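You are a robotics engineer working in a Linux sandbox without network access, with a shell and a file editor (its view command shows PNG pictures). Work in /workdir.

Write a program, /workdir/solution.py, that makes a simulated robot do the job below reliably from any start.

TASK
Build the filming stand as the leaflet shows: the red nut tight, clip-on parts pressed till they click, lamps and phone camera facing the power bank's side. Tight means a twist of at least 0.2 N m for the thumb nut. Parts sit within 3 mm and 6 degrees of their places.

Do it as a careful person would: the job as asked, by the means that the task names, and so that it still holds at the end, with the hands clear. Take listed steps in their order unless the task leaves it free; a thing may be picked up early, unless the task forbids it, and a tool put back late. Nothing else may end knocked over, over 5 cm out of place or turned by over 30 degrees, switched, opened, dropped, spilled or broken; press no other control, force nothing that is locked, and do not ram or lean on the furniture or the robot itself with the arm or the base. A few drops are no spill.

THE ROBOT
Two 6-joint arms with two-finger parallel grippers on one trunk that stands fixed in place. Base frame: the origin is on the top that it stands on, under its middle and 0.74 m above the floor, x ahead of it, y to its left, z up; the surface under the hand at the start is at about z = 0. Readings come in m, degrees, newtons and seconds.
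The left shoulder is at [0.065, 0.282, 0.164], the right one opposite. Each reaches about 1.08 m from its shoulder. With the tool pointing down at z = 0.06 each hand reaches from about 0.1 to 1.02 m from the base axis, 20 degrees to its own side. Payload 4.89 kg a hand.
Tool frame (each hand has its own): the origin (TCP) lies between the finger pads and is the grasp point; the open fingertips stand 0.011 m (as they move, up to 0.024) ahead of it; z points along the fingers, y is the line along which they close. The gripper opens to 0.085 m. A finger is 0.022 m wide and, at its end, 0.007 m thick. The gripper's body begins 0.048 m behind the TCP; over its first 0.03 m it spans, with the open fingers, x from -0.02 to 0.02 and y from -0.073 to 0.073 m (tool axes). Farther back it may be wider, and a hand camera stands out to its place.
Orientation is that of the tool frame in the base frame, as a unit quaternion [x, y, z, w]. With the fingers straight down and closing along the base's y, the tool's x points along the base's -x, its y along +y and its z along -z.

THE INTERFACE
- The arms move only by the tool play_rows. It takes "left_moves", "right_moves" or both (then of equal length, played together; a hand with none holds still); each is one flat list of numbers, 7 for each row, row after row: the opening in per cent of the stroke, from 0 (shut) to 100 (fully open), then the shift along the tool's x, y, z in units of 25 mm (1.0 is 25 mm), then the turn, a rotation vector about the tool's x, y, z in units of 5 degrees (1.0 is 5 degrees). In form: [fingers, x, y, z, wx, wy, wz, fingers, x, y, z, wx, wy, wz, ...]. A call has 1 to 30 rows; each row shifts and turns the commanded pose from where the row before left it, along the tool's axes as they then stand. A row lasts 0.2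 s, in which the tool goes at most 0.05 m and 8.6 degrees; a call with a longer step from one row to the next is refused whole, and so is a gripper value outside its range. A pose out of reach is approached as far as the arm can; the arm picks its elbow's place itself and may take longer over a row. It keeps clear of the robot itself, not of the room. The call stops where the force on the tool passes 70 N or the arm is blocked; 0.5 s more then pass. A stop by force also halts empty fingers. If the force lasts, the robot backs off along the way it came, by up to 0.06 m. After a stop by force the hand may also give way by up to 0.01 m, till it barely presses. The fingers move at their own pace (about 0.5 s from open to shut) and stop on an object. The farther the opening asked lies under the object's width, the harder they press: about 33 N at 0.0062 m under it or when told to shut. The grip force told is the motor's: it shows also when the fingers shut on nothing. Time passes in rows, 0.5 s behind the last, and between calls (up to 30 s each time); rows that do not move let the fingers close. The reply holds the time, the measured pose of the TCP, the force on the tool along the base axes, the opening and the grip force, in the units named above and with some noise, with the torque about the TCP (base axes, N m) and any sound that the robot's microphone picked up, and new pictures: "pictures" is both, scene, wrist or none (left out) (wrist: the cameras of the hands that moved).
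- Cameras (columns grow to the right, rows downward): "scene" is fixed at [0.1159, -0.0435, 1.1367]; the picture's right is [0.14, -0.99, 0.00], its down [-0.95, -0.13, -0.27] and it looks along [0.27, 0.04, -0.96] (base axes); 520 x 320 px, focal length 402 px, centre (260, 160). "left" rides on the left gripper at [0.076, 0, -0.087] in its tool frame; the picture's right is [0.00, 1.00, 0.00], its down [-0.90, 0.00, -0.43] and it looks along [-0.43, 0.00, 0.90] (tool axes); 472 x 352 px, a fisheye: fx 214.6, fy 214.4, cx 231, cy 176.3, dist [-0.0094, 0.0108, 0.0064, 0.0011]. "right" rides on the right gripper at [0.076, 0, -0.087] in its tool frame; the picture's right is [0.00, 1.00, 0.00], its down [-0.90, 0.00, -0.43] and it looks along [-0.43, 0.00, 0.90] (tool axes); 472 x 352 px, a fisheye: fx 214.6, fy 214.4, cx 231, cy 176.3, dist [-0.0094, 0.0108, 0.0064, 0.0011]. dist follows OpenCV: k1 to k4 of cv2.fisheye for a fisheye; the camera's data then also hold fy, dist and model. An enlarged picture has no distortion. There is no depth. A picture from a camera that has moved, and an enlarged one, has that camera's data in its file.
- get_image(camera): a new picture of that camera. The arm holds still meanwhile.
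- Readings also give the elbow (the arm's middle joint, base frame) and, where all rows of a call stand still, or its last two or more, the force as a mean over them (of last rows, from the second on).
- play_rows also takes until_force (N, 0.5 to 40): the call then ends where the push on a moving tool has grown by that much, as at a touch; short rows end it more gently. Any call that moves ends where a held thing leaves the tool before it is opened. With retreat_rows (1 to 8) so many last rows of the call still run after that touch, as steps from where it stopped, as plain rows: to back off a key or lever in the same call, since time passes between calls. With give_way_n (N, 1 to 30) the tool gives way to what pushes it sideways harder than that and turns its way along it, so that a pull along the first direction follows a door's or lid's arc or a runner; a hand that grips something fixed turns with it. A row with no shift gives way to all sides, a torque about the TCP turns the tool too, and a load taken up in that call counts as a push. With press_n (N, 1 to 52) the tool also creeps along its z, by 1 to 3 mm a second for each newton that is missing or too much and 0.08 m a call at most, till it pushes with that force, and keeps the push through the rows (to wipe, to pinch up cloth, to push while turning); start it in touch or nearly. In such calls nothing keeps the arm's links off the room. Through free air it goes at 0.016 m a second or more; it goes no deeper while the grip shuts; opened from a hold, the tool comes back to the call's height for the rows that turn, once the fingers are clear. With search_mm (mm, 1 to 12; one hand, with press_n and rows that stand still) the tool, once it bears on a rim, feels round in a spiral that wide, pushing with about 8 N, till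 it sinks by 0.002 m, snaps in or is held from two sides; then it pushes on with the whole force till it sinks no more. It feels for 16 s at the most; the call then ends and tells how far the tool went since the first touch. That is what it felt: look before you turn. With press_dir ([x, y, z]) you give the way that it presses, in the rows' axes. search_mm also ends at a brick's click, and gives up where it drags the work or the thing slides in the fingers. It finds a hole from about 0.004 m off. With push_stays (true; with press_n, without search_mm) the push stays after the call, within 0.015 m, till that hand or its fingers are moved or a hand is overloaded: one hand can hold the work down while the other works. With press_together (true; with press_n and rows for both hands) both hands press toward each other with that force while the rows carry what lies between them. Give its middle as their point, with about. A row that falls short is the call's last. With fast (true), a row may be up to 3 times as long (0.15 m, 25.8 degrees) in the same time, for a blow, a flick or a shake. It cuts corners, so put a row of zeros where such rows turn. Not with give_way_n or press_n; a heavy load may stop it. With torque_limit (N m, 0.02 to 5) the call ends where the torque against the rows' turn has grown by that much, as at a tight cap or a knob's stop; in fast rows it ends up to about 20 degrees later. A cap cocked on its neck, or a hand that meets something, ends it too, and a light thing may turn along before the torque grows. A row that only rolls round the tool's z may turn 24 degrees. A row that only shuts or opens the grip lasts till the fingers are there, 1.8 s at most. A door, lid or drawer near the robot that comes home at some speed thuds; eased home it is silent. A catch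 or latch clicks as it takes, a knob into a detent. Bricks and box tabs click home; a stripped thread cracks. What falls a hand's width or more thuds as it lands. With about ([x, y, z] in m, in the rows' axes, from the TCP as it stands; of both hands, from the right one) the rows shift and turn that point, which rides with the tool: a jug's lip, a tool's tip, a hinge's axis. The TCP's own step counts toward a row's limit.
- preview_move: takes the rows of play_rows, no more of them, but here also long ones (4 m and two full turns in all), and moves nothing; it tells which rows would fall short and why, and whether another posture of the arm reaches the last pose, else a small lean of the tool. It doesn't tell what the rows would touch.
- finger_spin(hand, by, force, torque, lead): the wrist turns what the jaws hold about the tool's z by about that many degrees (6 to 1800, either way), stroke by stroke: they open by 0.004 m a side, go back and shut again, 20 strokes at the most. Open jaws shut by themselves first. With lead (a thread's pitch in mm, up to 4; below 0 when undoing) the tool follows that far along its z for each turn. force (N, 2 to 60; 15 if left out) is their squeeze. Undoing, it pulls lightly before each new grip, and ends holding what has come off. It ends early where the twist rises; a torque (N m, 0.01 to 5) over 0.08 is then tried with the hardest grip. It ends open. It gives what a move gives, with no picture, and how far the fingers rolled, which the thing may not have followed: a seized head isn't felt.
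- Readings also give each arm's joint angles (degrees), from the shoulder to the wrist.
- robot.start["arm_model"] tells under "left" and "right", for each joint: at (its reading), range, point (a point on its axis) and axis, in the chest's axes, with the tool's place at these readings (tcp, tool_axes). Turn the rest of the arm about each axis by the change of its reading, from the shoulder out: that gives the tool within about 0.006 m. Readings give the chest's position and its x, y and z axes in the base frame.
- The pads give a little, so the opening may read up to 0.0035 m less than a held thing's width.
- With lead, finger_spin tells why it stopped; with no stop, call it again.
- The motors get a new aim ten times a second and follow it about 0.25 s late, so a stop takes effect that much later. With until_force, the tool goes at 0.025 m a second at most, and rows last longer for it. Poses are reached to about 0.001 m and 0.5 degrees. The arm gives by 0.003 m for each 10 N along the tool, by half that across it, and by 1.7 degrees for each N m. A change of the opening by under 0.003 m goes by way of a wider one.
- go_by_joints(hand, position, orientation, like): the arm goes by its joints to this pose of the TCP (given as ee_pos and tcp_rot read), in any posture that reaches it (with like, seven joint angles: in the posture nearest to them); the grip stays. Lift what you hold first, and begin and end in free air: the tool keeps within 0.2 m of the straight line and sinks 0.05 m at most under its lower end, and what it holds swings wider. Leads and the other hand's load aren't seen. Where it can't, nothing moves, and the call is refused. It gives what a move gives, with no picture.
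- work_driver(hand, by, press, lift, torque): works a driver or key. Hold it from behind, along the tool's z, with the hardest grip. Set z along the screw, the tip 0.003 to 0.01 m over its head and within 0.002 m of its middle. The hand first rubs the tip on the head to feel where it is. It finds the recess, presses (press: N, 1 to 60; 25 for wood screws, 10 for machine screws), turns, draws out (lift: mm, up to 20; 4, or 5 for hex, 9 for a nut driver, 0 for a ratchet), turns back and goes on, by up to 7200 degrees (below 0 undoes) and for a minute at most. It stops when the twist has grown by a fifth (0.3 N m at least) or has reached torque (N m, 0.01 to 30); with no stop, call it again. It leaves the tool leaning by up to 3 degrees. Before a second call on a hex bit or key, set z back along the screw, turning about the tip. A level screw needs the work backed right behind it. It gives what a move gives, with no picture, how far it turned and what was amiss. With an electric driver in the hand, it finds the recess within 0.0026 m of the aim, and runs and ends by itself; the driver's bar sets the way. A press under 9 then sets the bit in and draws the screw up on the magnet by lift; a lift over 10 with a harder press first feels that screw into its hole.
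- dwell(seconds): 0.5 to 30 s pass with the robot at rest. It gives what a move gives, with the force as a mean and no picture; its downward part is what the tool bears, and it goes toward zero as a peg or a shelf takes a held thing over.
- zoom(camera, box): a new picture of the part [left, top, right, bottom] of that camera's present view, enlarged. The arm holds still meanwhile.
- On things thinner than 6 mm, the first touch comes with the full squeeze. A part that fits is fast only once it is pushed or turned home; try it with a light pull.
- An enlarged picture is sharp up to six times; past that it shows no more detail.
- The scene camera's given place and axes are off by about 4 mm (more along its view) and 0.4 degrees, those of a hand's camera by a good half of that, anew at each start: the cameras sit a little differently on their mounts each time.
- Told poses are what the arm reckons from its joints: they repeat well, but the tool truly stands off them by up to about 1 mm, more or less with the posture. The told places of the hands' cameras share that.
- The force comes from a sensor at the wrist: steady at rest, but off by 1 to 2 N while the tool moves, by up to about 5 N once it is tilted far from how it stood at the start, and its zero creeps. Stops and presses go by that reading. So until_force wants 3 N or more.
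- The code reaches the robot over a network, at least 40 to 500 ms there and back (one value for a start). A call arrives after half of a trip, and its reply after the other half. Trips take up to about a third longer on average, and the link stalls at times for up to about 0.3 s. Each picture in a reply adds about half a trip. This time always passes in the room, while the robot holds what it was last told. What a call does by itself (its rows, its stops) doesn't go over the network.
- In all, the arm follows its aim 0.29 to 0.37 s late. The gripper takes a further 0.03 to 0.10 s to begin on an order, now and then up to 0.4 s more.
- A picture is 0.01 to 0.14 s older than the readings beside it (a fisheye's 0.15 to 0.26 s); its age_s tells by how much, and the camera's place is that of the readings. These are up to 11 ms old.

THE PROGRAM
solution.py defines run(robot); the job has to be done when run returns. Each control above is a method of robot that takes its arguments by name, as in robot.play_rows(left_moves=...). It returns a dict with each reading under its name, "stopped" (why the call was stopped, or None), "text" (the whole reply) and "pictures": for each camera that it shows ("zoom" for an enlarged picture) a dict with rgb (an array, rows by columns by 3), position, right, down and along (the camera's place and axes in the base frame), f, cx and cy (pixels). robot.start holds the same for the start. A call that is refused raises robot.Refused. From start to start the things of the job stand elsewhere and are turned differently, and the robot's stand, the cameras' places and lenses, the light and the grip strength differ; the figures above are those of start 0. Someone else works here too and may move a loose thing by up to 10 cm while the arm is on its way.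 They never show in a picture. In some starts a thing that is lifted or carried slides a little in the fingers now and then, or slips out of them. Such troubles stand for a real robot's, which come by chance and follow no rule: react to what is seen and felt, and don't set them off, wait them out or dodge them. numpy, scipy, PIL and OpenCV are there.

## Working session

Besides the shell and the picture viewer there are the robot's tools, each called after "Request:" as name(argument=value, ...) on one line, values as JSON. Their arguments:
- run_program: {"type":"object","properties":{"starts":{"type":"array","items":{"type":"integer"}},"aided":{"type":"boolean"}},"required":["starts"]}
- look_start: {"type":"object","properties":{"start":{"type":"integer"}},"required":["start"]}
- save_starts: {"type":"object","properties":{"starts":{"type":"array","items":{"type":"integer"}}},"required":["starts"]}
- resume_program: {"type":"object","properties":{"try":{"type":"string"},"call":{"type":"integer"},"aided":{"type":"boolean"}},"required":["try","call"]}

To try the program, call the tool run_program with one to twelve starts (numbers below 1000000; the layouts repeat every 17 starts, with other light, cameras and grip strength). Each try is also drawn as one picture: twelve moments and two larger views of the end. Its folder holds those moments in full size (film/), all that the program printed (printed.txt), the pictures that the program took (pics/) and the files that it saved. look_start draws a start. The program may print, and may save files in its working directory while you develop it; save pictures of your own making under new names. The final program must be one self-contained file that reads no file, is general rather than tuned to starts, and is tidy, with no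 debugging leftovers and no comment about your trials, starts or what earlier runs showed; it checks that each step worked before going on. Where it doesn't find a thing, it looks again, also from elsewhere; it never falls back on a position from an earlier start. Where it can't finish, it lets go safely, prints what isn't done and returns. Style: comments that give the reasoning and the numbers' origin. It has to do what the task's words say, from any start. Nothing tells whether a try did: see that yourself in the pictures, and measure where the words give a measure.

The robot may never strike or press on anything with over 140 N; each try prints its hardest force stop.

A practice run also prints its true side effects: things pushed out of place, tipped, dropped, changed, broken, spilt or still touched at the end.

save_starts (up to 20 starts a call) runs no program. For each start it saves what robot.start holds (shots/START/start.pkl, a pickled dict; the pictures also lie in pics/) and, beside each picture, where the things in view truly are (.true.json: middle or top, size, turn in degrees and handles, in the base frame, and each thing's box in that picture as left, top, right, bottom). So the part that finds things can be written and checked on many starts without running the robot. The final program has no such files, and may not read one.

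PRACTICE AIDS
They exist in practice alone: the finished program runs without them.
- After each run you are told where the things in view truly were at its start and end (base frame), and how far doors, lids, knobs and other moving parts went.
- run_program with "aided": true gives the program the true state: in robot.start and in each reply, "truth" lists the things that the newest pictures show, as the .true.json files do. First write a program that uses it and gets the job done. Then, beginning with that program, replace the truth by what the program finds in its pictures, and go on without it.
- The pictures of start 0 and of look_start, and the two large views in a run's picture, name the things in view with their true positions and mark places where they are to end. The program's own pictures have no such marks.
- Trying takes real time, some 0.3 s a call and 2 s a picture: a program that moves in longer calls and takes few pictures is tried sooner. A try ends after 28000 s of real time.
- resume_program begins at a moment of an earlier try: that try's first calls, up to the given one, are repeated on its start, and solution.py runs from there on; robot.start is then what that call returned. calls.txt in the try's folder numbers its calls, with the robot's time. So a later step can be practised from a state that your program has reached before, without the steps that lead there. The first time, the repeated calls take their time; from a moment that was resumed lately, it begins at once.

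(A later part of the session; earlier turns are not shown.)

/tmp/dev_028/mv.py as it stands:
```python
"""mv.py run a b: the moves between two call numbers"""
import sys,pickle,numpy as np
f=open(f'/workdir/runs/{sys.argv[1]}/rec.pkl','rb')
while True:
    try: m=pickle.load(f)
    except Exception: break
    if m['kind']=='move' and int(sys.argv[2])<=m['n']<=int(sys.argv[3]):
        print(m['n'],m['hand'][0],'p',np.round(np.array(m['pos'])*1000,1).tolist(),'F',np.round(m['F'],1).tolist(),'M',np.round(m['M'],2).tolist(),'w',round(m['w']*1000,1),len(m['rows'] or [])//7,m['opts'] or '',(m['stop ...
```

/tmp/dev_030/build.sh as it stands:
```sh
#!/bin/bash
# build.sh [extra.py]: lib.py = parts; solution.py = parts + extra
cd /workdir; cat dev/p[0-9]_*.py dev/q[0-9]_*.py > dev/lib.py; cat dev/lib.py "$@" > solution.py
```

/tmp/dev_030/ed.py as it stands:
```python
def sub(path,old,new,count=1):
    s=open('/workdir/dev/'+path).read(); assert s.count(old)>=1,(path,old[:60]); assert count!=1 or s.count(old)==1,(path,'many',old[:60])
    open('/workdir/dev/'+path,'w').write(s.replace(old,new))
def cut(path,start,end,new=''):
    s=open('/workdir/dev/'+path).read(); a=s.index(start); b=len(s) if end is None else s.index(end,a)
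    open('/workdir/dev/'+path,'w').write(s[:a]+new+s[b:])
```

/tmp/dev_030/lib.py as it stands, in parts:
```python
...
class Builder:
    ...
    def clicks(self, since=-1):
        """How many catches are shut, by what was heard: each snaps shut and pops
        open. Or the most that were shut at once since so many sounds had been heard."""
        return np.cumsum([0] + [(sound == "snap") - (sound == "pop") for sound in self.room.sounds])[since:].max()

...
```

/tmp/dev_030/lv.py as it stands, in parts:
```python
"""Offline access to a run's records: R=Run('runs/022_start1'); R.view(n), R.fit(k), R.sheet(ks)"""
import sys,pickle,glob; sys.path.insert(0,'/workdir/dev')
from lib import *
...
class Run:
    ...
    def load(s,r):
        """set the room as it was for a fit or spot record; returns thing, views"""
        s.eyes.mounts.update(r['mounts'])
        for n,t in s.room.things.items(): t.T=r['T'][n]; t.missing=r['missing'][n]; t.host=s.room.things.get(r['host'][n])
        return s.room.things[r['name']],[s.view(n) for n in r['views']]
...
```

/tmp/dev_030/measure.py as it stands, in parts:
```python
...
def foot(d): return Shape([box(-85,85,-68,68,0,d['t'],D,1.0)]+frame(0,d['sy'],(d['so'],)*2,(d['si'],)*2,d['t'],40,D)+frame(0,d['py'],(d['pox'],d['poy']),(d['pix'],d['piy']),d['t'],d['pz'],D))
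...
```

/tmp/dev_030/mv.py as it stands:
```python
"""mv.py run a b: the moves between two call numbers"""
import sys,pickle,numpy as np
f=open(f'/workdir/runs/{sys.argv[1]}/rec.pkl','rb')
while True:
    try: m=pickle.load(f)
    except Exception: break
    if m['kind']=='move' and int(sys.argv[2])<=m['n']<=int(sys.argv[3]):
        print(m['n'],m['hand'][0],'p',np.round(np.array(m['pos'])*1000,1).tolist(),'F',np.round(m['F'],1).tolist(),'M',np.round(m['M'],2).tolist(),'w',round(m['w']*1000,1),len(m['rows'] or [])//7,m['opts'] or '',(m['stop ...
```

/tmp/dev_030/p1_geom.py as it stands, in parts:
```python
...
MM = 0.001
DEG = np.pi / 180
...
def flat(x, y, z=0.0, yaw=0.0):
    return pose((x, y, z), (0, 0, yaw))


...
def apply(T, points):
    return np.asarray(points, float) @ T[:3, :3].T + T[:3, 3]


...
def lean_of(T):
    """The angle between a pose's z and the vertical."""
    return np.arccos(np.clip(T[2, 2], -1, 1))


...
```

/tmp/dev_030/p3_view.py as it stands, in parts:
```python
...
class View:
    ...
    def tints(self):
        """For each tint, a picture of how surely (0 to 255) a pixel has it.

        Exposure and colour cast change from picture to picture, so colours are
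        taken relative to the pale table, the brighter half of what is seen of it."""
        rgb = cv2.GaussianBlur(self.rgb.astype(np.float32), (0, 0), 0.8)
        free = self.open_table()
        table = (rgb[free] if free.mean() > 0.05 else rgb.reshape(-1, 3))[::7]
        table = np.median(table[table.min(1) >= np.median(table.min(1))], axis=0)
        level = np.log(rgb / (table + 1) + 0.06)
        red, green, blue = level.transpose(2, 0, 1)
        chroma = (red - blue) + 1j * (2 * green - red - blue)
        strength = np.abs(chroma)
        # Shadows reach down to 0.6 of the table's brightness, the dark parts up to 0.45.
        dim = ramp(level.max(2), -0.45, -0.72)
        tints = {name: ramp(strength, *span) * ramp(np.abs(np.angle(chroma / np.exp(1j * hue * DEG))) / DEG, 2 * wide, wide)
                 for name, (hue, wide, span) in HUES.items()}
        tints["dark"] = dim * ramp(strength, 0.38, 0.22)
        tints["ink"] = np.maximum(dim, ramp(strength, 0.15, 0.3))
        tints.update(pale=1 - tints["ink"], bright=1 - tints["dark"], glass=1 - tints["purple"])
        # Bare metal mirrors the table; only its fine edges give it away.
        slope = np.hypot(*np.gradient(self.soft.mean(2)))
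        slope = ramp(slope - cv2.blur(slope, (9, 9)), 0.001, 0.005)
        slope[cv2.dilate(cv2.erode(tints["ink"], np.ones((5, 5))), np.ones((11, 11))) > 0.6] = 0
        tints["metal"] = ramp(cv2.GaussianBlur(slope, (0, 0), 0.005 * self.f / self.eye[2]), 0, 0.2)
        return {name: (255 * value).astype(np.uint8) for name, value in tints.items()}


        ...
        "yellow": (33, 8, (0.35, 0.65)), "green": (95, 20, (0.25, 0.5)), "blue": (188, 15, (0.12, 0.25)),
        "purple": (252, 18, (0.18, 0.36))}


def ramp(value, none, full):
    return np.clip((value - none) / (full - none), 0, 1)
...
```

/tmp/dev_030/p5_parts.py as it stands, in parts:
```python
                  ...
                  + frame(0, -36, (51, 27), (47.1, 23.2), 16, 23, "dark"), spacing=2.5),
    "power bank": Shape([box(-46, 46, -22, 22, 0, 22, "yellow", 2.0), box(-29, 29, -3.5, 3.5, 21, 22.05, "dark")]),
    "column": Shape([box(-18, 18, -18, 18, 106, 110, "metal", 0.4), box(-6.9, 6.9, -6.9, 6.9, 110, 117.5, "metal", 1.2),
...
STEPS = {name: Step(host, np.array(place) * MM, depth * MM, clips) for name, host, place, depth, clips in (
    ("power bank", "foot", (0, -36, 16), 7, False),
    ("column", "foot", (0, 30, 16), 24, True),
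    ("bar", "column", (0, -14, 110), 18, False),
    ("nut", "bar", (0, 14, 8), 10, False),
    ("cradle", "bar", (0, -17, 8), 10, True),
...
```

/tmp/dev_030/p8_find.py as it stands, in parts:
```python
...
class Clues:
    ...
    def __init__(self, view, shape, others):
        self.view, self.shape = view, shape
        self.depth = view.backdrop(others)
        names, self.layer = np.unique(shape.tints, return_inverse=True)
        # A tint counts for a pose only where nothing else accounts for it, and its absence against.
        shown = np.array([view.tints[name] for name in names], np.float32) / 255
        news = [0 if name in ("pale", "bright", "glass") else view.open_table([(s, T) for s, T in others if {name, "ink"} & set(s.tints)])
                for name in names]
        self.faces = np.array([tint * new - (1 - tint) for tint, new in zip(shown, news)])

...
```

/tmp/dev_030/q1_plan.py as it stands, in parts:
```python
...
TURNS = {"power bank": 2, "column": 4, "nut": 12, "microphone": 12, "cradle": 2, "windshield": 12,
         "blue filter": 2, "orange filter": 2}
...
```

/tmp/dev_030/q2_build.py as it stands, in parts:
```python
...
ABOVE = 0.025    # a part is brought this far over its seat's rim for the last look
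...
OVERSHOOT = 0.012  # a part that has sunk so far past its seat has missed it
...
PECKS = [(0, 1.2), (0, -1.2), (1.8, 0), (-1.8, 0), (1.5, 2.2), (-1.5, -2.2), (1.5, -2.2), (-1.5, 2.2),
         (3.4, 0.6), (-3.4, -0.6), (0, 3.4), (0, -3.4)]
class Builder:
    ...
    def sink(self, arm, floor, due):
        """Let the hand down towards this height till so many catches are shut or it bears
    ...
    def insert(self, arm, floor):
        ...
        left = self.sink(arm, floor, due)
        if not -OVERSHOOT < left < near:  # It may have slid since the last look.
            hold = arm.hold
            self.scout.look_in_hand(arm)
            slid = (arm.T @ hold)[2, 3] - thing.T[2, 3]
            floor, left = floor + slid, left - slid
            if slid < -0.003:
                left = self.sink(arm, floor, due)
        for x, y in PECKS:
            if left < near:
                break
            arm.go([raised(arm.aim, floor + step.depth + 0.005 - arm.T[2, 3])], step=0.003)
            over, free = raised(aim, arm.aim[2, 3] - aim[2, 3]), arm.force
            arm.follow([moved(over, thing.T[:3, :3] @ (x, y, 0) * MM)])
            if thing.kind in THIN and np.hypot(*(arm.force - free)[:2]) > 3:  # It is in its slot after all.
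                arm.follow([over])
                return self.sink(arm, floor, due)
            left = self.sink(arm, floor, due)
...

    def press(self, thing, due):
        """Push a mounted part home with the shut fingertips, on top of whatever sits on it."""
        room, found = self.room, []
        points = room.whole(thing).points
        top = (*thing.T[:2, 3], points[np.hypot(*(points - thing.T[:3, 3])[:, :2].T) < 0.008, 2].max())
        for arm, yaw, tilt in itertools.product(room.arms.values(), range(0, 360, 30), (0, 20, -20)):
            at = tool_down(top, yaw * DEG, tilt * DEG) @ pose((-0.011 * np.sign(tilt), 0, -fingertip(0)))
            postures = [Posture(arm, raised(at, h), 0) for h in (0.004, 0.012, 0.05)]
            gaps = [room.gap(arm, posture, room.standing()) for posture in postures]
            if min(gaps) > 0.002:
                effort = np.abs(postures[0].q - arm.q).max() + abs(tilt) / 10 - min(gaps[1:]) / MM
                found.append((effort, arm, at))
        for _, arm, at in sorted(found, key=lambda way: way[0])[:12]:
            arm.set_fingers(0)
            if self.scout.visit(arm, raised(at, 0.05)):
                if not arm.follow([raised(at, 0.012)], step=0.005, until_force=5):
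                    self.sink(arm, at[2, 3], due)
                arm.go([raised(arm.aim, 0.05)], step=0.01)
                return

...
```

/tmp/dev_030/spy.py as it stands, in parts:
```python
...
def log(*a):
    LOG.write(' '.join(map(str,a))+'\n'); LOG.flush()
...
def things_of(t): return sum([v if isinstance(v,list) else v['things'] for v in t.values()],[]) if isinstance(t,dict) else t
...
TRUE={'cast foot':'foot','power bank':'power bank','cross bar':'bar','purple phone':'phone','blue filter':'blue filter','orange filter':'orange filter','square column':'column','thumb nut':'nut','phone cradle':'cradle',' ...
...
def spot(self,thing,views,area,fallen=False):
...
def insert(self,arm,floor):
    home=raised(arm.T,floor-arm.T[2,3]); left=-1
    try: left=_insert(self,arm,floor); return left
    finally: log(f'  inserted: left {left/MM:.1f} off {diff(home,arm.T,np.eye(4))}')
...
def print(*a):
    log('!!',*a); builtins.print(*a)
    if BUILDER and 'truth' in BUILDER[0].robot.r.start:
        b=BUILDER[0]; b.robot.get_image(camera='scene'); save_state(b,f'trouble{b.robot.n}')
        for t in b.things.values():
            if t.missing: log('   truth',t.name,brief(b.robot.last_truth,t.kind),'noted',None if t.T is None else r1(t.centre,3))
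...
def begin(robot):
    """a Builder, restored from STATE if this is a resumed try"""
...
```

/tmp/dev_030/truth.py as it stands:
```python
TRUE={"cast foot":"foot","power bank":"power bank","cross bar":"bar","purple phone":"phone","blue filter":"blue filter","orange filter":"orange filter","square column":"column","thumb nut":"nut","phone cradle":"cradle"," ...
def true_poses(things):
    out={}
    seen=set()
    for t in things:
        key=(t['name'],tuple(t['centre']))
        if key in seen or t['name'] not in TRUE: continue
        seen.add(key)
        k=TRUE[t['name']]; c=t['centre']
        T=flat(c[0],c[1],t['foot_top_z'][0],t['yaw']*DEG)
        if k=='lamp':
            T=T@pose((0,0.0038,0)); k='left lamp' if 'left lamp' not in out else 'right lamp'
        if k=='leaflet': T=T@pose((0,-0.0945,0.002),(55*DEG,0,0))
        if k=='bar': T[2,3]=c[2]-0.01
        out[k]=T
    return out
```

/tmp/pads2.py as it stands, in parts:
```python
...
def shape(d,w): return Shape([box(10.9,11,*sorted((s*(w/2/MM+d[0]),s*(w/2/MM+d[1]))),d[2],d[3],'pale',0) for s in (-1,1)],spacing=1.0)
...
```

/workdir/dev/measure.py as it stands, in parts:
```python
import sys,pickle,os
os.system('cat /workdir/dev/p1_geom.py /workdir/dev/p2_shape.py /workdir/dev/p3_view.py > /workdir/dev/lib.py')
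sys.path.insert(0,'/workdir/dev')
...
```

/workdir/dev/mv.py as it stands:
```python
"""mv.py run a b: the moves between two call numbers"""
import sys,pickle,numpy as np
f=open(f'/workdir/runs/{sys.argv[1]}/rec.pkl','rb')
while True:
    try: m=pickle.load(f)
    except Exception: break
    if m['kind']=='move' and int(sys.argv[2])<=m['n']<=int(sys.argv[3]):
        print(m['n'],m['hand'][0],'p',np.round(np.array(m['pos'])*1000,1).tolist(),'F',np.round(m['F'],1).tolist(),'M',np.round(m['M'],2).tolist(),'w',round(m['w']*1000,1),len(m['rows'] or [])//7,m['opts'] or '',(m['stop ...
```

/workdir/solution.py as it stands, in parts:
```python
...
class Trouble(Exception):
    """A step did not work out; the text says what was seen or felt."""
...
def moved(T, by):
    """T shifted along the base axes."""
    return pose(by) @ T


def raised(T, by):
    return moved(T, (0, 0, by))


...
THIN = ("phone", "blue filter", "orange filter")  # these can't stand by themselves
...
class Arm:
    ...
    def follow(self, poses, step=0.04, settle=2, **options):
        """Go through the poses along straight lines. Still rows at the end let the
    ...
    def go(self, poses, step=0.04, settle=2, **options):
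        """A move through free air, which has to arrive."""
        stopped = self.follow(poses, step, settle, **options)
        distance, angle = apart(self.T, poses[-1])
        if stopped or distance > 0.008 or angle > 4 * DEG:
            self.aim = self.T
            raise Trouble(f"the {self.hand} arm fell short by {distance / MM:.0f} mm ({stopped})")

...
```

View /tmp/g.png

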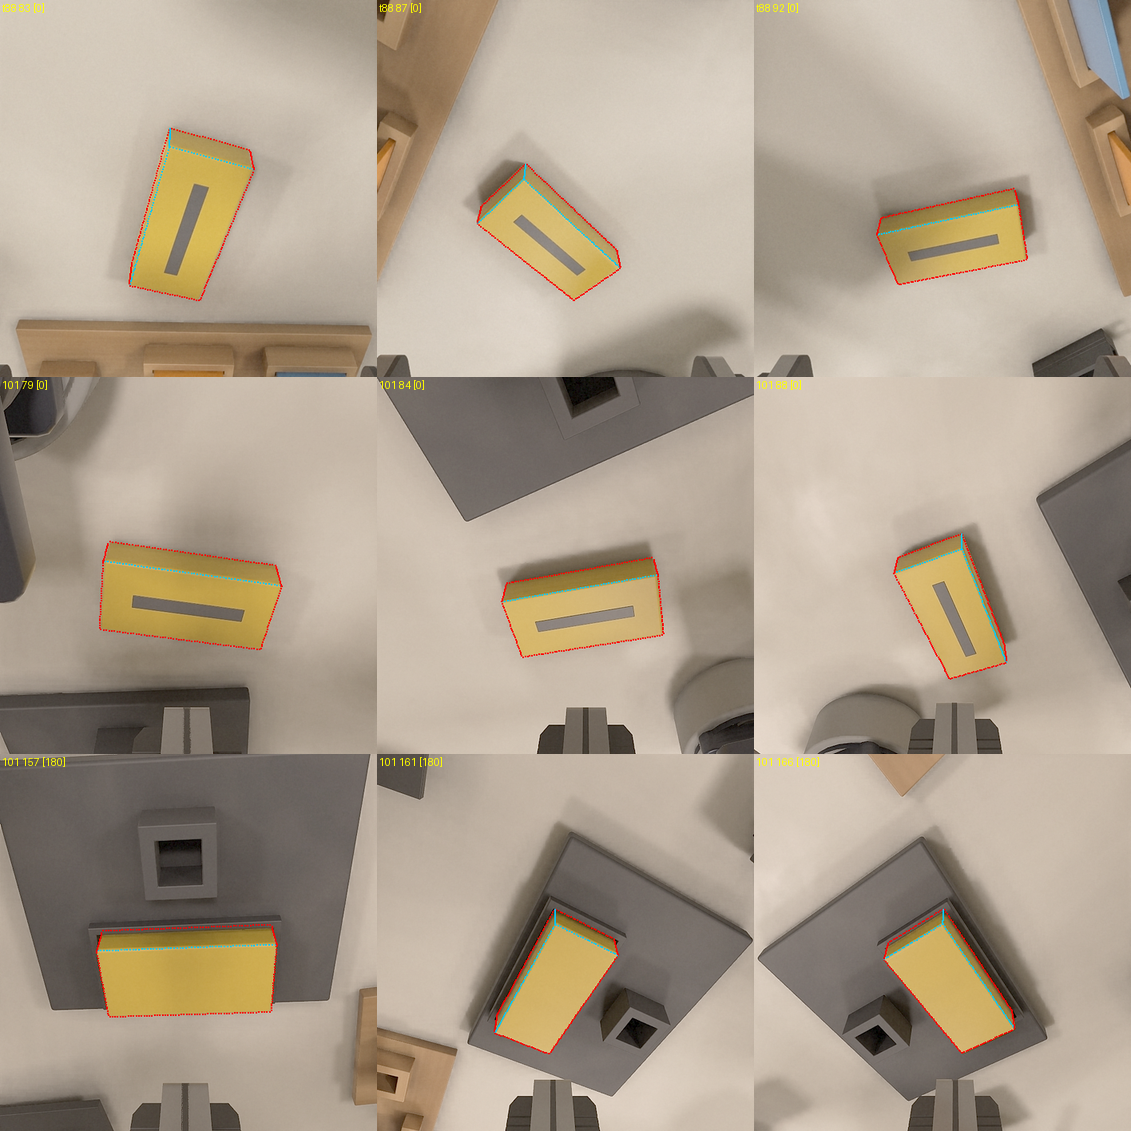

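```bash
cd /workdir; export OMP_NUM_THREADS=1 OPENBLAS_NUM_THREADS=1; cat > /tmp/e4.py <<'E'
import sys; sys.path.insert(0,'/workdir/dev')
from ed import *
sub('p5_parts.py','21, 22.05, "dark")','21, 22.05, "label")')
sub('p3_view.py','''        tints.update(pale=1 - tints["ink"], bright=1 - tints["dark"], glass=1 - tints["purple"])
''','''        tints.update({name: 1 - tints[other] for name, other in LACKS.items()})
''')
sub('p3_view.py','''        "purple": (252, 18, (0.18, 0.36))}
''','''        "purple": (252, 18, (0.18, 0.36))}
# Greys look lighter or darker as they mirror the lights; each is told only by its lack of another tint.
LACKS = {"pale": "ink", "bright": "dark", "glass": "purple", "label": "yellow"}
''')
sub('p8_find.py','''0 if name in ("pale", "bright", "glass") else''','''0 if name in LACKS else''')
E
python3 /tmp/e4.py; cat > dev/x_run.py <<'E'
_run=run
def verdict(b):
    seen={}
    for cam in ('scene','left','right'):
        for t in things_of(b.robot.get_image(camera=cam).get('truth') or []): seen[t['name'],tuple(t['centre'])]=t
    ts=list(seen.values()); foot=[t for t in ts if t['name']=='cast foot']
    if not foot: return
    F=flat(*foot[0]['centre'][:2],0,foot[0]['yaw']*DEG); bad=[]
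    for name in STEPS:
        P=np.zeros(3); n=name
        while n!='foot': P=P+STEPS[n].place; n=STEPS[n].host
        th=b.things[name]; c=apply(F,P+th.shape.centre); cand=[t for t in ts if TRUE.get(t['name'])==th.kind]
        if not cand: bad.append(name+' unseen'); continue
        t=min(cand,key=lambda t:np.linalg.norm(c-t['centre'])); d=np.linalg.norm(c-t['centre'])/MM
        sym=360/TURNS.get(th.kind,1); a=0 if th.shape.round.all() else (t['yaw']-foot[0]['yaw']+sym/2)%sym-sym/2
        if d>3.5 or abs(a)>3 or t.get('tilt',0)>2: bad.append(f"{name} {d:.1f}mm yaw {a:.0f} tilt {t.get('tilt')}")
    builtins.print('VERDICT',bad or 'ok'); log('VERDICT',bad or 'ok')
def run(robot):
    global Builder
    b=begin(robot); Builder=lambda r: b
    try:
        _run(b.robot); log('END',b.robot.n,f'{time.time()-T0:.0f}s clicks',b.clicks()); verdict(b)
    except Exception: log(traceback.format_exc())
E
dev/build.sh dev/truth.py dev/spy.py dev/x_run.py; cat > /tmp/a.py <<'E'
import sys,time; sys.path.insert(0,'/workdir/dev')
from lv import *
for run in sys.argv[1:]:
    R=Run(run)
    for r in [r for r in R.spots if r['fallen'] and len(r['views'])>3]:
        th,views=R.load(r); rs=[]; lo=L.locate
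        def l2(*a): x=lo(*a); rs.append(np.round(x[:2],2).tolist()); return x
        L.locate=l2; ok=R.scout.spot(th,views,r['area'],True); L.locate=lo
        print(run,th.name,ok,rs,np.round(th.centre,3),'lean',round(lean_of(th.T)/DEG),'truth',[(x['centre'],x.get('tilt')) for x in views[-1].truth if th.kind.split()[-1] in x['name'] and np.linalg.norm(x['centre']-th.centre)<.05],flush=True)
E
(timeout 400 python3 /tmp/a.py 030_start101 > /tmp/f0.txt 2>&1 & timeout 400 python3 /tmp/a.py 028_start88 028_start85 028_start90 030_start97 030_start98 > /tmp/f1.txt 2>&1; wait); cut -c1-200 /tmp/f0.txt /tmp/f1.txt;  W=170 dev/lg.sh 030_start97 '== phone' 24; grep -n 'TURNS =' dev/q1_plan.py
```

```text
030_start101 power bank True [[1.89, 0.7], [1.89, 0.7]] [0.132 0.079 0.012] lean 0 truth [([0.133, 0.08, 0.011], 0)]
030_start101 power bank True [[0.25, 0.18], [2.04, 0.84]] [0.314 0.04  0.028] lean 180 truth [([0.316, 0.04, 0.027], 180)]
030_start101 power bank True [[0.24, 0.17], [2.04, 0.85]] [0.314 0.04  0.028] lean 180 truth [([0.315, 0.04, 0.027], 180)]
030_start101 nut True [[1.97, 0.7], [1.96, 0.7]] [ 0.377 -0.096  0.005] lean 0 truth [([0.377, -0.095, 0.006], 0)]
030_start101 blue filter True [[0.77, 0.63], [0.77, 0.62]] [0.332 0.346 0.044] lean 0 truth [([0.332, 0.347, 0.044], 0)]
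028_start88 power bank True [[1.83, 0.73], [1.83, 0.74]] [0.236 0.257 0.011] lean 0 truth [([0.236, 0.256, 0.011], 0)]
028_start85 nut True [[1.74, 0.68], [1.71, 0.68]] [ 0.234 -0.037  0.005] lean 0 truth [([0.234, -0.036, 0.006], 0)]
028_start90 nut True [[-0.0, -0.0], [2.12, 0.78]] [0.315 0.001 0.147] lean 0 truth [([0.314, 0.002, 0.147], 0)]
030_start97 column False [[-0.04, -0.04], [0.01, 0.01]] [ 0.475 -0.391  0.039] lean 47 truth []
030_start97 column True [[0.5, 0.57], [0.5, 0.57]] [0.161 0.346 0.064] lean 0 truth [([0.161, 0.346, 0.064], 0)]
030_start97 bar True [[2.01, 0.55], [1.99, 0.53]] [ 0.476 -0.03   0.022] lean 0 truth [([0.476, -0.03, 0.022], 0), ([0.465, -0.047, 0.006], 0)]
030_start97 nut True [[1.89, 0.69], [1.88, 0.69]] [ 0.318 -0.118  0.006] lean 0 truth [([0.318, -0.118, 0.006], 0)]
030_start98 power bank True [[2.0, 0.81], [2.0, 0.81]] [0.488 0.186 0.011] lean 0 truth [([0.489, 0.186, 0.011], 0)]
== phone call 890 2321s clicks 6
  look63 phone: [-0.7,0.7,0.1] [0.0,0.0,0.1] score 0.89 sup 0.71 seen 0.67 f563
  picked phone left tilt 0/0 firm #902 w8.0 F[1.8,1.2,0.2]
  look64 bar+: [0.3,-0.3,0.7] [0.0,0.2,0.1] score 0.78 sup 0.76 seen 0.58 f1165
  look65 cradle: [-0.2,0.0,0.0] [0.0,0.0,0.3] score 0.83 sup 0.68 seen 0.77 f1165
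   #919 t1722 l uf3.5 p[220.2,56.8,227.0] F[1.2,0.9,0.2] M[-0.03,0.24,-0.02] w8.0 row 13: touch 
   #932 t1744 l uf3.5 p[220.5,55.1,227.0] F[1.0,3.8,0.0] M[0.06,0.23,0.03] w8.0 row 11: touch 
   #945 t1765 l uf3.5 p[220.1,56.7,226.6] F[1.7,0.4,-0.1] M[-0.06,0.3,-0.01] w8.0 row 11: touch 
   #956 t1783 l uf3.5 p[218.5,55.6,226.7] F[0.9,2.0,0.2] M[-0.06,0.19,-0.04] w8.0 row 10: touch 
   #967 t1802 l uf3.5 p[221.6,56.1,226.6] F[1.5,0.7,-0.3] M[-0.02,0.26,-0.03] w8.0 row 12: touch 
   #976 t1816 l  p[219.3,53.7,230.7] F[1.9,2.2,-2.4] M[0.13,0.21,0.01] w8.0  ['pop']
   #978 t1820 l uf3.5 p[219.2,54.1,228.2] F[0.3,2.4,-2.0] M[0.09,0.1,-0.01] w8.0 row 10: touch 
   #981 t1824 l  p[219.4,54.5,226.8] F[1.1,3.4,-0.1] M[0.15,0.2,-0.02] w8.0  ['snap']
   #991 t1842 l uf3.5 p[221.6,56.8,226.7] F[1.3,-0.1,-0.3] M[-0.06,0.22,-0.01] w8.0 row 13: touch 
   #1002 t1859 l  p[218.3,58.1,230.0] F[2.0,-1.4,-2.0] M[-0.16,0.26,-0.03] w8.0  ['pop']
   #1004 t1863 l uf3.5 p[218.5,57.5,226.8] F[1.7,-0.6,-0.6] M[-0.1,0.22,-0.04] w8.0 row 11: touch ['snap']
   #1018 t1886 l uf3.5 p[220.4,56.8,227.0] F[1.1,0.5,-0.4] M[-0.07,0.16,-0.01] w8.0 row 10: touch 
  inserted: left 16.5 off [0.0,-0.1,16.6] [0.5,-0.1,-0.1]
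  look66 bar+: [-0.0,-0.3,-0.5] [-0.0,-0.0,0.1] score 0.64 sup 0.56 seen 0.92 f435
  look67 phone: [0.5,-0.5,-0.1] [-0.2,-0.2,0.0] score 0.75 sup 0.78 seen 0.87 f435
  look68 phone: [0.5,-0.6,-0.0] [-0.4,-0.1,-0.0] score 0.75 sup 0.78 seen 0.87 f435
  look69 phone: [0.3,0.1,10.0] [0.5,0.1,-0.2] score 0.45 sup 0.24 seen 1.00 f435
  look70 phone: [0.3,0.0,10.4] [0.4,0.1,-0.3] score 0.46 sup 0.26 seen 0.99 f435
!! The stand is built.
22:TURNS = {"power bank": 2, "column": 4, "nut": 12, "microphone": 12, "cradle": 2, "windshield": 12,
```

```bash
cd /workdir; python3 dev/mv.py 030_start97 912 945 | sed 's/, /,/g' | cut -c1-110; grep -h 'inserted' runs/02[478]*/log.txt runs/030*/log.txt | wc -l; for d in runs/02[478]* runs/030*; do awk -v d=$d '/^== /{p=$2 $3; n=0} /touch/{n++} /inserted/{ if(n>1) print d,p,n,$3}' $d/log.txt; done | head -30
```

```text
912 l p [220.2,55.3,251.2] F [1.5,0.8,-1.6] M [-0.14,0.21,0.0] w 8.0 1   
913 l p [220.2,56.8,231.5] F [1.2,0.8,-1.3] M [0.0,0.21,-0.01] w 8.0 12 {'until_force': 4}  
914 l p [220.2,56.8,231.5] F [1.2,0.5,-1.3] M [0.0,0.17,-0.01] w 8.0 1   
915 l p [220.2,56.8,231.5] F [1.2,0.6,-1.4] M [-0.04,0.19,-0.01] w 8.0 2   
916 l p [219.9,56.6,231.3] F [1.4,0.6,-1.9] M [0.01,0.24,-0.02] w 8.0 4   
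917 l p [220.2,56.8,231.4] F [1.1,1.6,-2.2] M [0.03,0.19,-0.02] w 8.0 4   
918 l p [220.2,56.7,231.5] F [0.9,1.8,-2.2] M [0.05,0.27,-0.02] w 8.0 3   
919 l p [220.2,56.8,227.0] F [1.2,0.9,0.2] M [-0.03,0.24,-0.02] w 8.0 18 {'until_force': 3.5} stopped in row 1
920 l p [220.2,56.3,227.0] F [1.3,2.3,0.1] M [0.06,0.3,-0.01] w 8.0 3   
921 l p [220.2,56.3,226.9] F [1.1,3.1,0.2] M [0.04,0.28,0.0] w 8.0 4   
922 l p [220.3,56.5,226.8] F [1.2,2.3,1.9] M [0.05,0.29,-0.01] w 8.0 4   
923 l p [220.2,56.5,226.8] F [1.2,2.1,2.2] M [0.04,0.33,-0.01] w 8.0 4   
924 l p [220.2,56.5,226.8] F [1.3,2.0,2.2] M [0.04,0.32,-0.02] w 8.0 4   
925 l p [220.3,56.6,226.8] F [1.1,2.1,4.8] M [0.0,0.35,-0.02] w 8.0 4   
926 l p [220.3,56.5,226.8] F [1.2,2.0,4.7] M [0.02,0.37,-0.02] w 8.0 4   
927 l p [220.4,56.5,226.7] F [0.6,2.3,7.2] M [0.05,0.36,-0.02] w 8.0 4   
928 l p [220.3,56.5,226.8] F [1.1,1.7,2.2] M [-0.06,0.33,-0.01] w 8.0 3   
929 l p [220.0,56.4,230.4] F [1.5,0.6,-2.8] M [-0.09,0.22,-0.01] w 8.0 4   
930 l p [220.3,55.3,230.2] F [1.4,3.5,-1.5] M [0.13,0.25,0.11] w 8.0 3   
931 l p [220.3,55.3,230.1] F [1.4,3.4,-1.8] M [0.05,0.25,0.1] w 8.0 3   
932 l p [220.5,55.1,227.0] F [1.0,3.8,0.0] M [0.06,0.23,0.03] w 8.0 18 {'until_force': 3.5} stopped in row 11 
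933 l p [220.6,55.1,227.0] F [0.8,4.1,-0.2] M [0.12,0.25,0.04] w 8.0 3   
934 l p [220.6,55.0,226.9] F [0.8,4.1,-0.3] M [0.11,0.25,0.03] w 8.0 4   
935 l p [220.6,55.0,226.9] F [0.7,4.0,-0.3] M [0.12,0.22,0.03] w 8.0 4   
936 l p [220.7,54.9,226.8] F [0.6,4.6,2.2] M [0.15,0.3,0.03] w 8.0 4   
937 l p [220.7,54.9,226.8] F [0.7,4.4,2.3] M [0.14,0.3,0.02] w 8.0 4   
938 l p [220.3,54.8,226.8] F [2.6,5.4,4.7] M [0.19,0.27,0.02] w 8.0 4   
939 l p [220.4,55.1,226.8] F [0.6,3.1,4.5] M [0.06,0.27,0.02] w 8.0 4   
940 l p [220.5,54.8,226.7] F [0.1,4.5,7.1] M [0.17,0.34,0.03] w 8.0 4   
941 l p [220.5,55.1,226.8] F [0.6,2.5,2.2] M [0.05,0.28,0.01] w 8.0 3   
942 l p [220.4,55.0,230.0] F [1.0,1.9,-2.9] M [0.04,0.19,0.0] w 8.0 4   
943 l p [220.5,56.6,229.7] F [1.1,0.8,-2.8] M [-0.11,0.21,0.0] w 8.0 3   
944 l p [220.5,56.5,229.7] F [1.2,0.9,-2.7] M [-0.12,0.18,-0.01] w 8.0 3   
945 l p [220.1,56.7,226.6] F [1.7,0.4,-0.1] M [-0.06,0.3,-0.01] w 8.0 18 {'until_force': 3.5} stopped in row 1
329
runs/024_start51 windshieldcall 4 [-1.0,
runs/024_start51 orangefilter 3 [0.0,
runs/024_start52 windshieldcall 2 [0.3,
runs/024_start53 windshieldcall 2 [-0.5,
runs/024_start57 windshieldcall 2 [-0.6,
runs/024_start58 windshieldcall 2 [0.3,
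runs/024_start59 barcall 18 [-0.3,
runs/024_start59 barcall 18 [0.2,
runs/024_start59 windshieldcall 3 [-0.3,
runs/024_start60 windshieldcall 2 [-1.0,
runs/027_start74 windshieldcall 2 [0.2,
runs/027_start76 windshieldcall 2 [-0.1,
runs/027_start77 windshieldcall 16 [0.7,
runs/027_start77 windshieldcall 29 [0.6,
runs/027_start78 rightlamp 13 [-0.3,
runs/028_start85 columncall 2 0.0
runs/030_start97 nutcall 2 6.9
runs/030_start97 phonecall 9 16.5
```

```bash
cd /workdir; export OMP_NUM_THREADS=1 OPENBLAS_NUM_THREADS=1; cat > /tmp/e5.py <<'E'
import sys; sys.path.insert(0,'/workdir/dev')
from ed import *
cut('q2_build.py','''        for x, y in PECKS:
            if left < near:''','    def press(self, thing, due):','''        pecks = list(PECKS)
        while left >= near and pecks:
            if thing.kind in THIN and self.in_slot(arm):
                return left
            arm.go([raised(arm.aim, floor + step.depth + 0.005 - arm.T[2, 3])], step=0.003)
            arm.follow([moved(raised(aim, arm.aim[2, 3] - aim[2, 3]), thing.T[:3, :2] @ pecks.pop(0) * MM)])
            left = self.sink(arm, floor, due)
        if left >= near or left < -OVERSHOOT and thing.kind not in THIN:
            arm.go([raised(arm.aim, step.depth + ABOVE - min(left, 0))], step=0.005)
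            raise Trouble(f"the {thing.name} stopped {left / MM:+.0f} mm from its seat")
        return left

    @staticmethod
    def in_slot(arm):
        """Whether a thin part that stopped early is home all the same, having slid down in the fingers. Lifted a
        little and wagged across by 1.5 mm each way, it then meets its slot's walls with about 2 N each."""
        aim, across, forces = raised(arm.aim, 0.002), arm.load.T[:3, 1], []
        for way in (0, 1, -1, 0):
            arm.follow([moved(aim, way * 0.0015 * across)], settle=3)
            forces.append(arm.force @ across)
        return forces[2] - forces[1] > 2.5

''')
E
python3 /tmp/e5.py; dev/build.sh dev/truth.py dev/spy.py dev/x_run.py; python3 -m py_compile solution.py; cat dev/x_drop.py; cat dev/q1_plan.py
```

```text
SUBST=True
_spot2=Scout.spot
def spot2(self,thing,views,area=TABLE):
    if area is not TABLE: return _spot2(self,thing,views,area)
    tr=true_poses(things_of(self.room.robot.r.start['truth']))
    if thing.name in tr and thing.name!='bar': self.room.shift(thing,tr[thing.name]); return True
    return _spot2(self,thing,views,area)
Scout.spot=spot2
def run(robot):
    b=begin(robot); room=b.room
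    seed=int(abs(robot.start['left_ee_pos'][0]*1e4)+robot.start['pictures']['scene']['rgb'][::7,::7].sum()); rng=np.random.default_rng(seed)
    first=int(rng.choice([0,0,1,2,3,4,4,5,6,7,8,9])); log('first drop',first)
    try:
        b.scout.survey()
        for k,name in enumerate(STEPS):
            th=b.things[name]
            if k<first: b.mount(th); continue
            try:
                arm=b.take(th)
                S=(b.reachable(arm,b.seat(th),STEPS[name].depth+ABOVE) or [b.seat(th)])[0]
                over=raised(S@inv(arm.hold),STEPS[name].depth+ABOVE); goal=next(b.vantages(arm,over),over)
                u=rng.uniform(0.05,1.1)
                def descend(arm2,path):
                    if not arm2.load: return arm2.go(path,step=0.045)
                    fine=[]; at=arm.aim
                    for T in path:
                        d,a=apart(at,T); c=max(1,int(np.ceil(max(d/CARRY,a/(8*DEG))))); fine+=[between(at,T,j/c) for j in range(1,c+1)]; at=T
                    fine+=[at]*int(0.1*len(fine)+6); n=min(int(u/1.1*len(fine)),len(fine)-6)
                    if n>10: arm.follow(fine[:n-10],settle=0,step=1)
                    part=fine[max(0,n-10):n+4]; rows=arm.rows(part)
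                    for r in rows[-4:]: r[0]=100*min(STROKE,arm.width+0.012)/STROKE
                    arm.order=min(STROKE,arm.width+0.012); th.T=fine[n]@arm.hold; arm.load=None; arm.play(rows); arm.aim=part[-1]; arm.come_to_rest(); arm.aim=arm.T
                room.descend=descend
                room.travel(arm,goal); del room.descend
            except Trouble as e:
                room.__dict__.pop('descend',None); log('trouble',name,e)
                if any(a.load for a in room.arms.values()):
                    for a in room.arms.values():
                        if a.load: a.load=None; a.set_fingers(0.085)
                elif not th.missing: continue
            th.missing=True; arm.set_fingers(0.085)
            views=b.scout.circle(th.centre[:2])
            truth=list(b.robot.last_truth); b.robot.get_image(camera='scene'); truth+=b.robot.last_truth
            ts=[t for t in truth if TRUE.get(t['name'])==th.kind]
            rec(kind='drop',name=name,views=[v.n for v in views],noted=th.T,truth=truth,mounts=dict(b.scout.eyes.mounts),**scene_state(room))
            t=min(ts,key=lambda t:np.linalg.norm(np.array(t['centre'][:2])-th.centre[:2])) if ts else None
            log(f'DROP {name} u{u:.2f} from',r1(th.centre,3),f'lean {lean_of(th.T)/DEG:.0f}','to',t and (t['centre'],t['yaw'],t.get('tilt'),t['foot_top_z']),len(views))
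    except Trouble as e: print('GAVE UP',e)
    except Exception: log(traceback.format_exc())
# ----------------------------------------------------------------------------
# Choosing a hand and a grip
# ----------------------------------------------------------------------------

# For each part, the best first: the direction of the closing line (0: along the part's y),
# the width there and the place (x, y, the fingers' lowest height) of the grip, in mm. The
# heights leave 2 mm or more over the rim, rail or walls that stand round the mounted part.
GRIPS = {
    "power bank": [(0, 44, (x, 0, 9)) for x in (0, 15, -15)],
    "column": [(0, 36, (0, 0, 98)), (0, 20, (0, 0, 60))],
    "bar": [(0, 56, (x, 0, z)) for x, z in ((0, 1.5), (0, 3), (0, 4.5), (18, 1.5), (-18, 1.5))],
    "nut": [(0, 27, (0, 0, 4.5))],
    "microphone": [(0, 16, (0, 0, 42))],
    "cradle": [(0, 20, (x, 0, 14)) for x in (0, 14, -14)] + [(90, 72, (0, 0, 14))],
    "lamp": [(90, 54, (0, 0, 38)), (0, 26, (0, 0, 44))],
    "windshield": [(0, 32, (0, 0, 8))],
    "blue filter": [(0, 3, (0, 0, 53))],
    "orange filter": [(0, 3, (0, 0, 53))],
    "phone": [(0, 8, (x, 0, 36)) for x in (0, 16, -16)],
}
# In how many turns about its z a part is the same; the round ones are tried every 30 degrees.
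TURNS = {"power bank": 2, "column": 4, "nut": 12, "microphone": 12, "cradle": 2, "windshield": 12,
         "blue filter": 2, "orange filter": 2}
REVERSIBLE = ("nut", "blue filter", "orange filter")  # the same upside down
WELL_BACK = 0.12  # this far behind their grips, two hands that share a part are free of each other
STAND_OFF = 0.07  # this far behind the grip, the hand's camera looks straight at the part
LIFT = 0.03       # takes a part out of the block's 18 mm deep slots


def opened(width):
    """The opening for a part of this width: 6 mm a side to spare, many times a close look's
    error; half of that at the bar, which may lie askew with one edge on the table."""
    return width + (0.006 if width > 0.055 else 0.012)


class Grip:
    """A way to hold a part. G is the tool's pose in the part's frame; only a firm grip serves to mount it."""

    def __init__(self, G, width, cost, firm):
        self.G, self.width, self.cost, self.firm = G, width, cost, firm

    def fits(self, shape):
        """Whether nothing but the pads touches the part."""
        return shape_gap(shape, inv(self.G), gripper(round(self.width / MM) + 3)[1]) > MM


@functools.cache
def grips(kind):
    """The firm grips on a part, the plainest first."""
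    found = []
    for rank, (heading, width, place) in enumerate(GRIPS[kind]):
        for flip, tilt in itertools.product((0,) if kind in TURNS else (0, 180), range(-90, 91, 15)):
            # The grip's place is 8 mm up the pads; tilted, their 11 mm wide corner hangs lowest.
            middle = (np.array(place) + (0, 0, 8 * np.cos(tilt * DEG) + 11 * abs(np.sin(tilt * DEG)))) * MM
            G = tool_down(middle, (heading + flip) * DEG, tilt * DEG) @ pose((0, 0, 8 * MM - fingertip(width * MM)))
            found.append(Grip(G, width * MM, rank + abs(tilt) / 15, True))
    return sorted((grip for grip in found if grip.fits(SHAPES[kind])), key=lambda grip: grip.cost)


def pinches(thing):
    """Grips from above on a part as it lies, the surest first. Their cost
    weighs the part's leverage on the pads against the length that these touch."""
    skin = thing.shape.skin(0.0015)
    middle, up, found = skin.mean(0), thing.T[2, :3], []
    height = apply(thing.T, middle)[2] - max(apply(thing.T, skin)[:, 2].min(), 0)  # over what it lies on
    for axis, angle, way in itertools.product(range(3), np.arange(0, 360, 15) * DEG, (1, -1)):
        y, z = way * np.eye(3)[axis], np.cos(angle) * np.eye(3)[axis - 1] + np.sin(angle) * np.eye(3)[axis - 2]
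        if abs(up @ y) > 0.75 or up @ z > -0.45:
            continue
        R = np.array([np.cross(y, z), y, z]).T
        local = (skin - middle) @ R
        for side, back in itertools.product((0, 0.009, -0.009, 0.018, -0.018, 0.03, -0.03), (0, 0.005, 0.011, 0.02)):
            between_pads = local[abs(local[:, 0] - side) < 0.011]
            if not len(between_pads):
                continue
            # The fingertips go 10 mm past the part's middle, or till their corners nearly touch the ground.
            reach = abs(between_pads[:, 1]).max() + 0.0135
            floor = height + side * (up @ R[:, 0]) - abs(up @ R)[:2] @ (0.011, reach)
            tip = min(0.01, (floor - 0.3 * MM) / -(up @ z)) - back
            held = between_pads[(between_pads[:, 2] < tip) & (between_pads[:, 2] > tip - 0.0375)]
            if not len(held):
                continue
            low, high = held[:, 1].min(), held[:, 1].max()
            faces = [held[abs(held[:, 1] - level) < 0.6 * MM][:, ::2] for level in (low, high)]
            start, end = np.max([face.min(0) for face in faces], axis=0), np.min([face.max(0) for face in faces], axis=0)
            length, bite = np.linalg.norm(end - start), tip - start[1]
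            if 0.002 < high - low < STROKE - 0.008 and (end - start).min() > -MM and length > 0.005 and bite > 0.002:
                G = pose(middle + R @ (side, (low + high) / 2, tip - fingertip(high - low)), Rotation.from_matrix(R).as_rotvec())
                cost = (np.linalg.norm(start + end) / 2 + 0.015) / length + 0.004 / bite + 2 * abs(up @ y) + 1 + up @ z
                found.append(Grip(G, high - low, cost, False))
    return sorted((grip for grip in found if grip.fits(thing.shape)), key=lambda grip: grip.cost)


def likenesses(thing, T):
    """The poses in which a thing looks and fits as it does at T."""
    count = TURNS.get(thing.kind, 1)
    poses = [T @ flat(0, 0, 0, 2 * np.pi * k / count) for k in range(count)]
    if thing.kind in REVERSIBLE:
        poses += [S @ pose(2 * thing.shape.centre, (np.pi, 0, 0)) for S in poses]
    return poses


def backed(T, by):
    return T @ pose((0, 0, -by))


def access(room, arm, thing, T, G, width, lift):
    """The least gap round the hand when it comes to the thing at T (or leaves it) along
    the fingers, and when it lifts it (or lowers it) by so much. G is the tool's pose on it."""
    at, others, least = T @ G, room.standing(thing), 0.01
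    if at[2, 2] > 0.4:
        return -1.0
    stages = [(backed(at, d), opened(width), others + [(thing.shape, T)]) for d in (0, STAND_OFF, 0.015, 0.04)]
    stages += [(raised(at, h), width, others) for h in (0, lift, lift / 2)]
    for tool, opening, things in stages:
        least = min(least, room.gap(arm, Posture(arm, tool, opening), things))
        if least < 0.8 * MM:
            return -1.0
    # From there the part has to get away, straight up or back along the fingers.
    ways = [[move(raised(at, lift), d) for d in (0.03, 0.06)] for move in (raised, backed)]
    free = any(all(room.gap(arm, Posture(arm, tool, width, thing, inv(G)), others) > 0.002 for tool in way) for way in ways)
    return least if free else -1.0


def berths(room, arm, thing, T, G, width, lift, alike=True):
    """T and those of the poses like it at which the hand has access to the thing, as (effort, pose, joints).
    Room round the fingers counts most, then a posture well within the joints' ranges."""
    found = []
    for S in likenesses(thing, T) if alike else [T]:
        gap = access(room, arm, thing, S, G, width, lift)
        if gap > 0:
            q = arm.linkage.joints(S @ G)
            found.append((abs(q[5]) / 2 + 1.5 * abs(q[0]) - gap / MM, S, q))
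    return found


def roomy(room, arm, tool, width):
    """Whether the robot's body and the other arm leave room for a grip with the tool at this pose."""
    postures = [Posture(arm, backed(tool, d), opened(width)) for d in (0, STAND_OFF)]
    return room.has_room(arm, postures) and room.allows(arm, tool)


def plans(room, thing, source, choices, onward):
    """Ways to take a thing from a pose with one of the chosen grips, the best first: (arm, grip, its
    pose at the source, at the goal). onward(arm, G, width) gives the berths at the goal."""
    known = {}

    def has_room(arm, grip, T):
        key = arm, grip, T.tobytes()
        if key not in known:
            known[key] = roomy(room, arm, T @ grip.G, grip.width)
        return known[key]

    for _, group in itertools.groupby(choices, key=lambda grip: grip.cost):
        found = []
        for grip, arm in itertools.product(group, room.arms.values()):
            starts = berths(room, arm, thing, source, grip.G, grip.width, LIFT, grip.firm)
            ends = onward(arm, grip.G, grip.width) if starts else []
            found += [(a + b + np.abs(qa - qb).max(), arm, grip, A, B)
                      for (a, A, qa), (b, B, qb) in itertools.product(starts, ends)]
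        for _, arm, grip, A, B in sorted(found, key=lambda plan: plan[0]):
            if has_room(arm, grip, A) and has_room(arm, grip, B):
                known[arm, grip, A.tobytes()] = False  # each way to grip it is given once
                yield arm, grip, A, B


def free_spots(room, thing, keep_clear, rest=np.eye(4)):
    """Poses on the open table for a thing that stands as in the rest pose, the
    roomiest first. keep_clear holds points that will be taken later."""
    points = np.vstack([keep_clear] + [t.points for t in room.things.values() if not t.missing and t is not thing])
    points = points[::3] * (1, 1, 0) + (0, 0, 0.002)
    found = []
    for x, y in itertools.product(np.arange(0.24, 0.57, 0.04), np.arange(-0.44, 0.45, 0.04)):
        for yaw in np.arange(0, 360 / (TURNS.get(thing.kind, 1) if rest[2, 2] > 0.9 else 1), 45):
            T = flat(x, y, 0, yaw * DEG) @ rest
            found.append((shape_gap(thing.shape, T, points, within=0.09) - 0.03 * np.hypot(x - 0.42, y), T))
    return [T for merit, T in sorted(found, key=lambda pair: -pair[0]) if merit > 0.01]


def shoves(room, thing):
    """Ways to push a part with the shut fingertips to where it has more room: (arm, the tool's pose behind it, the shift)."""
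    others, points, found = room.standing(thing), thing.points, []
    shadow = np.vstack([apply(T, shape.skin(0.01)) for shape, T in others + POST[:1]])[:, :2]
    for angle, length in itertools.product(np.arange(0, 360, 15) * DEG, (0.05, 0.09)):
        way = np.array([np.cos(angle), np.sin(angle), 0])
        end = points[::5, :2] + length * way[:2]
        if (end > (0.12, -0.5)).all() and (end < (0.6, 0.5)).all():
            blocked = any(shape_gap(shape, T, points + way * s * length + (0, 0, 0.004), within=MM) < -MM
                          for shape, T in others for s in (0.2, 0.5, 1))
            bases = min(np.linalg.norm(end - arm.linkage.base[:2], axis=1).min() - 0.14 for arm in room.arms.values())
            found.append((min(cdist(end, shadow).min(), bases, 0.04) - 0.05 * length - blocked, way, length))
    for _, way, length in sorted(found, key=lambda shove: -shove[0])[:16]:
        for tilt, yaw, arm in itertools.product((0, 30, -30, 55, -55), range(0, 180, 30), room.arms.values()):
            at = tool_down((*thing.centre[:2], 0), np.arctan2(*way[1::-1]) + yaw * DEG, tilt * DEG) @ pose((0, 0, -fingertip(0)))
            at = raised(at, points[:, 2].min() + 0.7 * MM - apply(at, gripper(0)[1])[:, 2].min())
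            behind = (moved(at, -way * d) for d in np.arange(0.01, 0.2, 0.004))
            start = next(T for T in behind if shape_gap(gripper(0)[0], T, points, within=0.004) > 0.003)
            stages = [(backed(start, d), others + [(thing.shape, thing.T)]) for d in (0, 0.02, STAND_OFF)]
            stages += [(backed(moved(start, way * s * length), d), others) for s, d in ((0.5, 0), (1, 0), (1, 0.03))]
            if all(room.gap(arm, Posture(arm, T, 0), things) > 0.8 * MM for T, things in stages):
                yield arm, start, way * length
                break


def hands_gap(A, a, B, b):
    """The gap between two grippers at these poses and openings; their cameras count as balls."""
    (shape_a, points_a), (shape_b, points_b) = gripper(round(a / MM)), gripper(round(b / MM))
    cameras = np.linalg.norm(apply(A, (0.08, 0, -0.1)) - apply(B, (0.08, 0, -0.1))) - 0.07
    return min(cameras, shape_gap(shape_a, A, apply(B, points_b), within=0.01), shape_gap(shape_b, B, apply(A, points_a), within=0.01))


def meetings(room, arm, thing, G, width, H, width_there):
    """Poses in mid-air at which this hand can hold a thing at G and the other one at H, the lowest and easiest first."""
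    other, things, dice, found = room.other(arm), room.standing(thing), np.random.default_rng(2), []
    for turn, at in zip(Rotation.random(1500, dice).as_rotvec(), dice.uniform((0.25, -0.3, 0.08), (0.56, 0.3, 0.4), (1500, 3))):
        T = pose(at, turn) @ pose(-thing.shape.centre)
        if max((T @ G)[2, 2], (T @ H)[2, 2]) < 0.4:
            a = arm.linkage.joints(T @ G)
            b = None if a is None else other.linkage.joints(T @ H)
            if b is not None:  # A wrist that is nearly stretched out turns fast.
                found.append((10 * at[2] + sum(np.cos(q[4]) ** 4 + abs(q[5]) / 4 for q in (a, b)), T))
    for _, T in sorted(found, key=lambda pair: pair[0]):
        givers = [Posture(arm, backed(T @ G, d), opened(width), thing if d == 0 else None, inv(G)) for d in (0, WELL_BACK)]
        takers = [Posture(other, backed(T @ H, d), opened(width_there), thing if d == 0 else None, inv(H)) for d in (0, WELL_BACK)]
        if all(room.gap(one, posture, things) > TRAVEL_GAP + 0.005 for one, pair in ((arm, givers), (other, takers)) for posture in pair):
            gaps = [ball_gap(a[0].balls, part) for a, b in ((givers, takers), (takers, givers)) for part in (b[0].links, b[1].balls)]
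            if min(gaps) > 2 * ARM_GAP:
                yield T


def relays(room, arm, thing, G, width, serves):
    """Ways for the other hand to take over a thing that this one holds at G, with a firm grip that serves:
    (that grip, the thing's pose at the meeting, the pose like that one to which the grip applies)."""
    for grip in grips(thing.kind):
        for like in likenesses(thing, np.eye(4)):
            H = like @ grip.G
            stages = [(G, width, backed(H, d), opened(grip.width)) for d in (0, 0.02, 0.045, STAND_OFF)]
            stages += [(backed(G, d), opened(width), H, grip.width) for d in (0, 0.02, 0.045)]
            if all(hands_gap(*stage) > 2 * MM for stage in stages):
                if not serves(grip):
                    break
                for T in itertools.islice(meetings(room, arm, thing, G, width, H, grip.width), 3):
                    yield grip, T, T @ like
```

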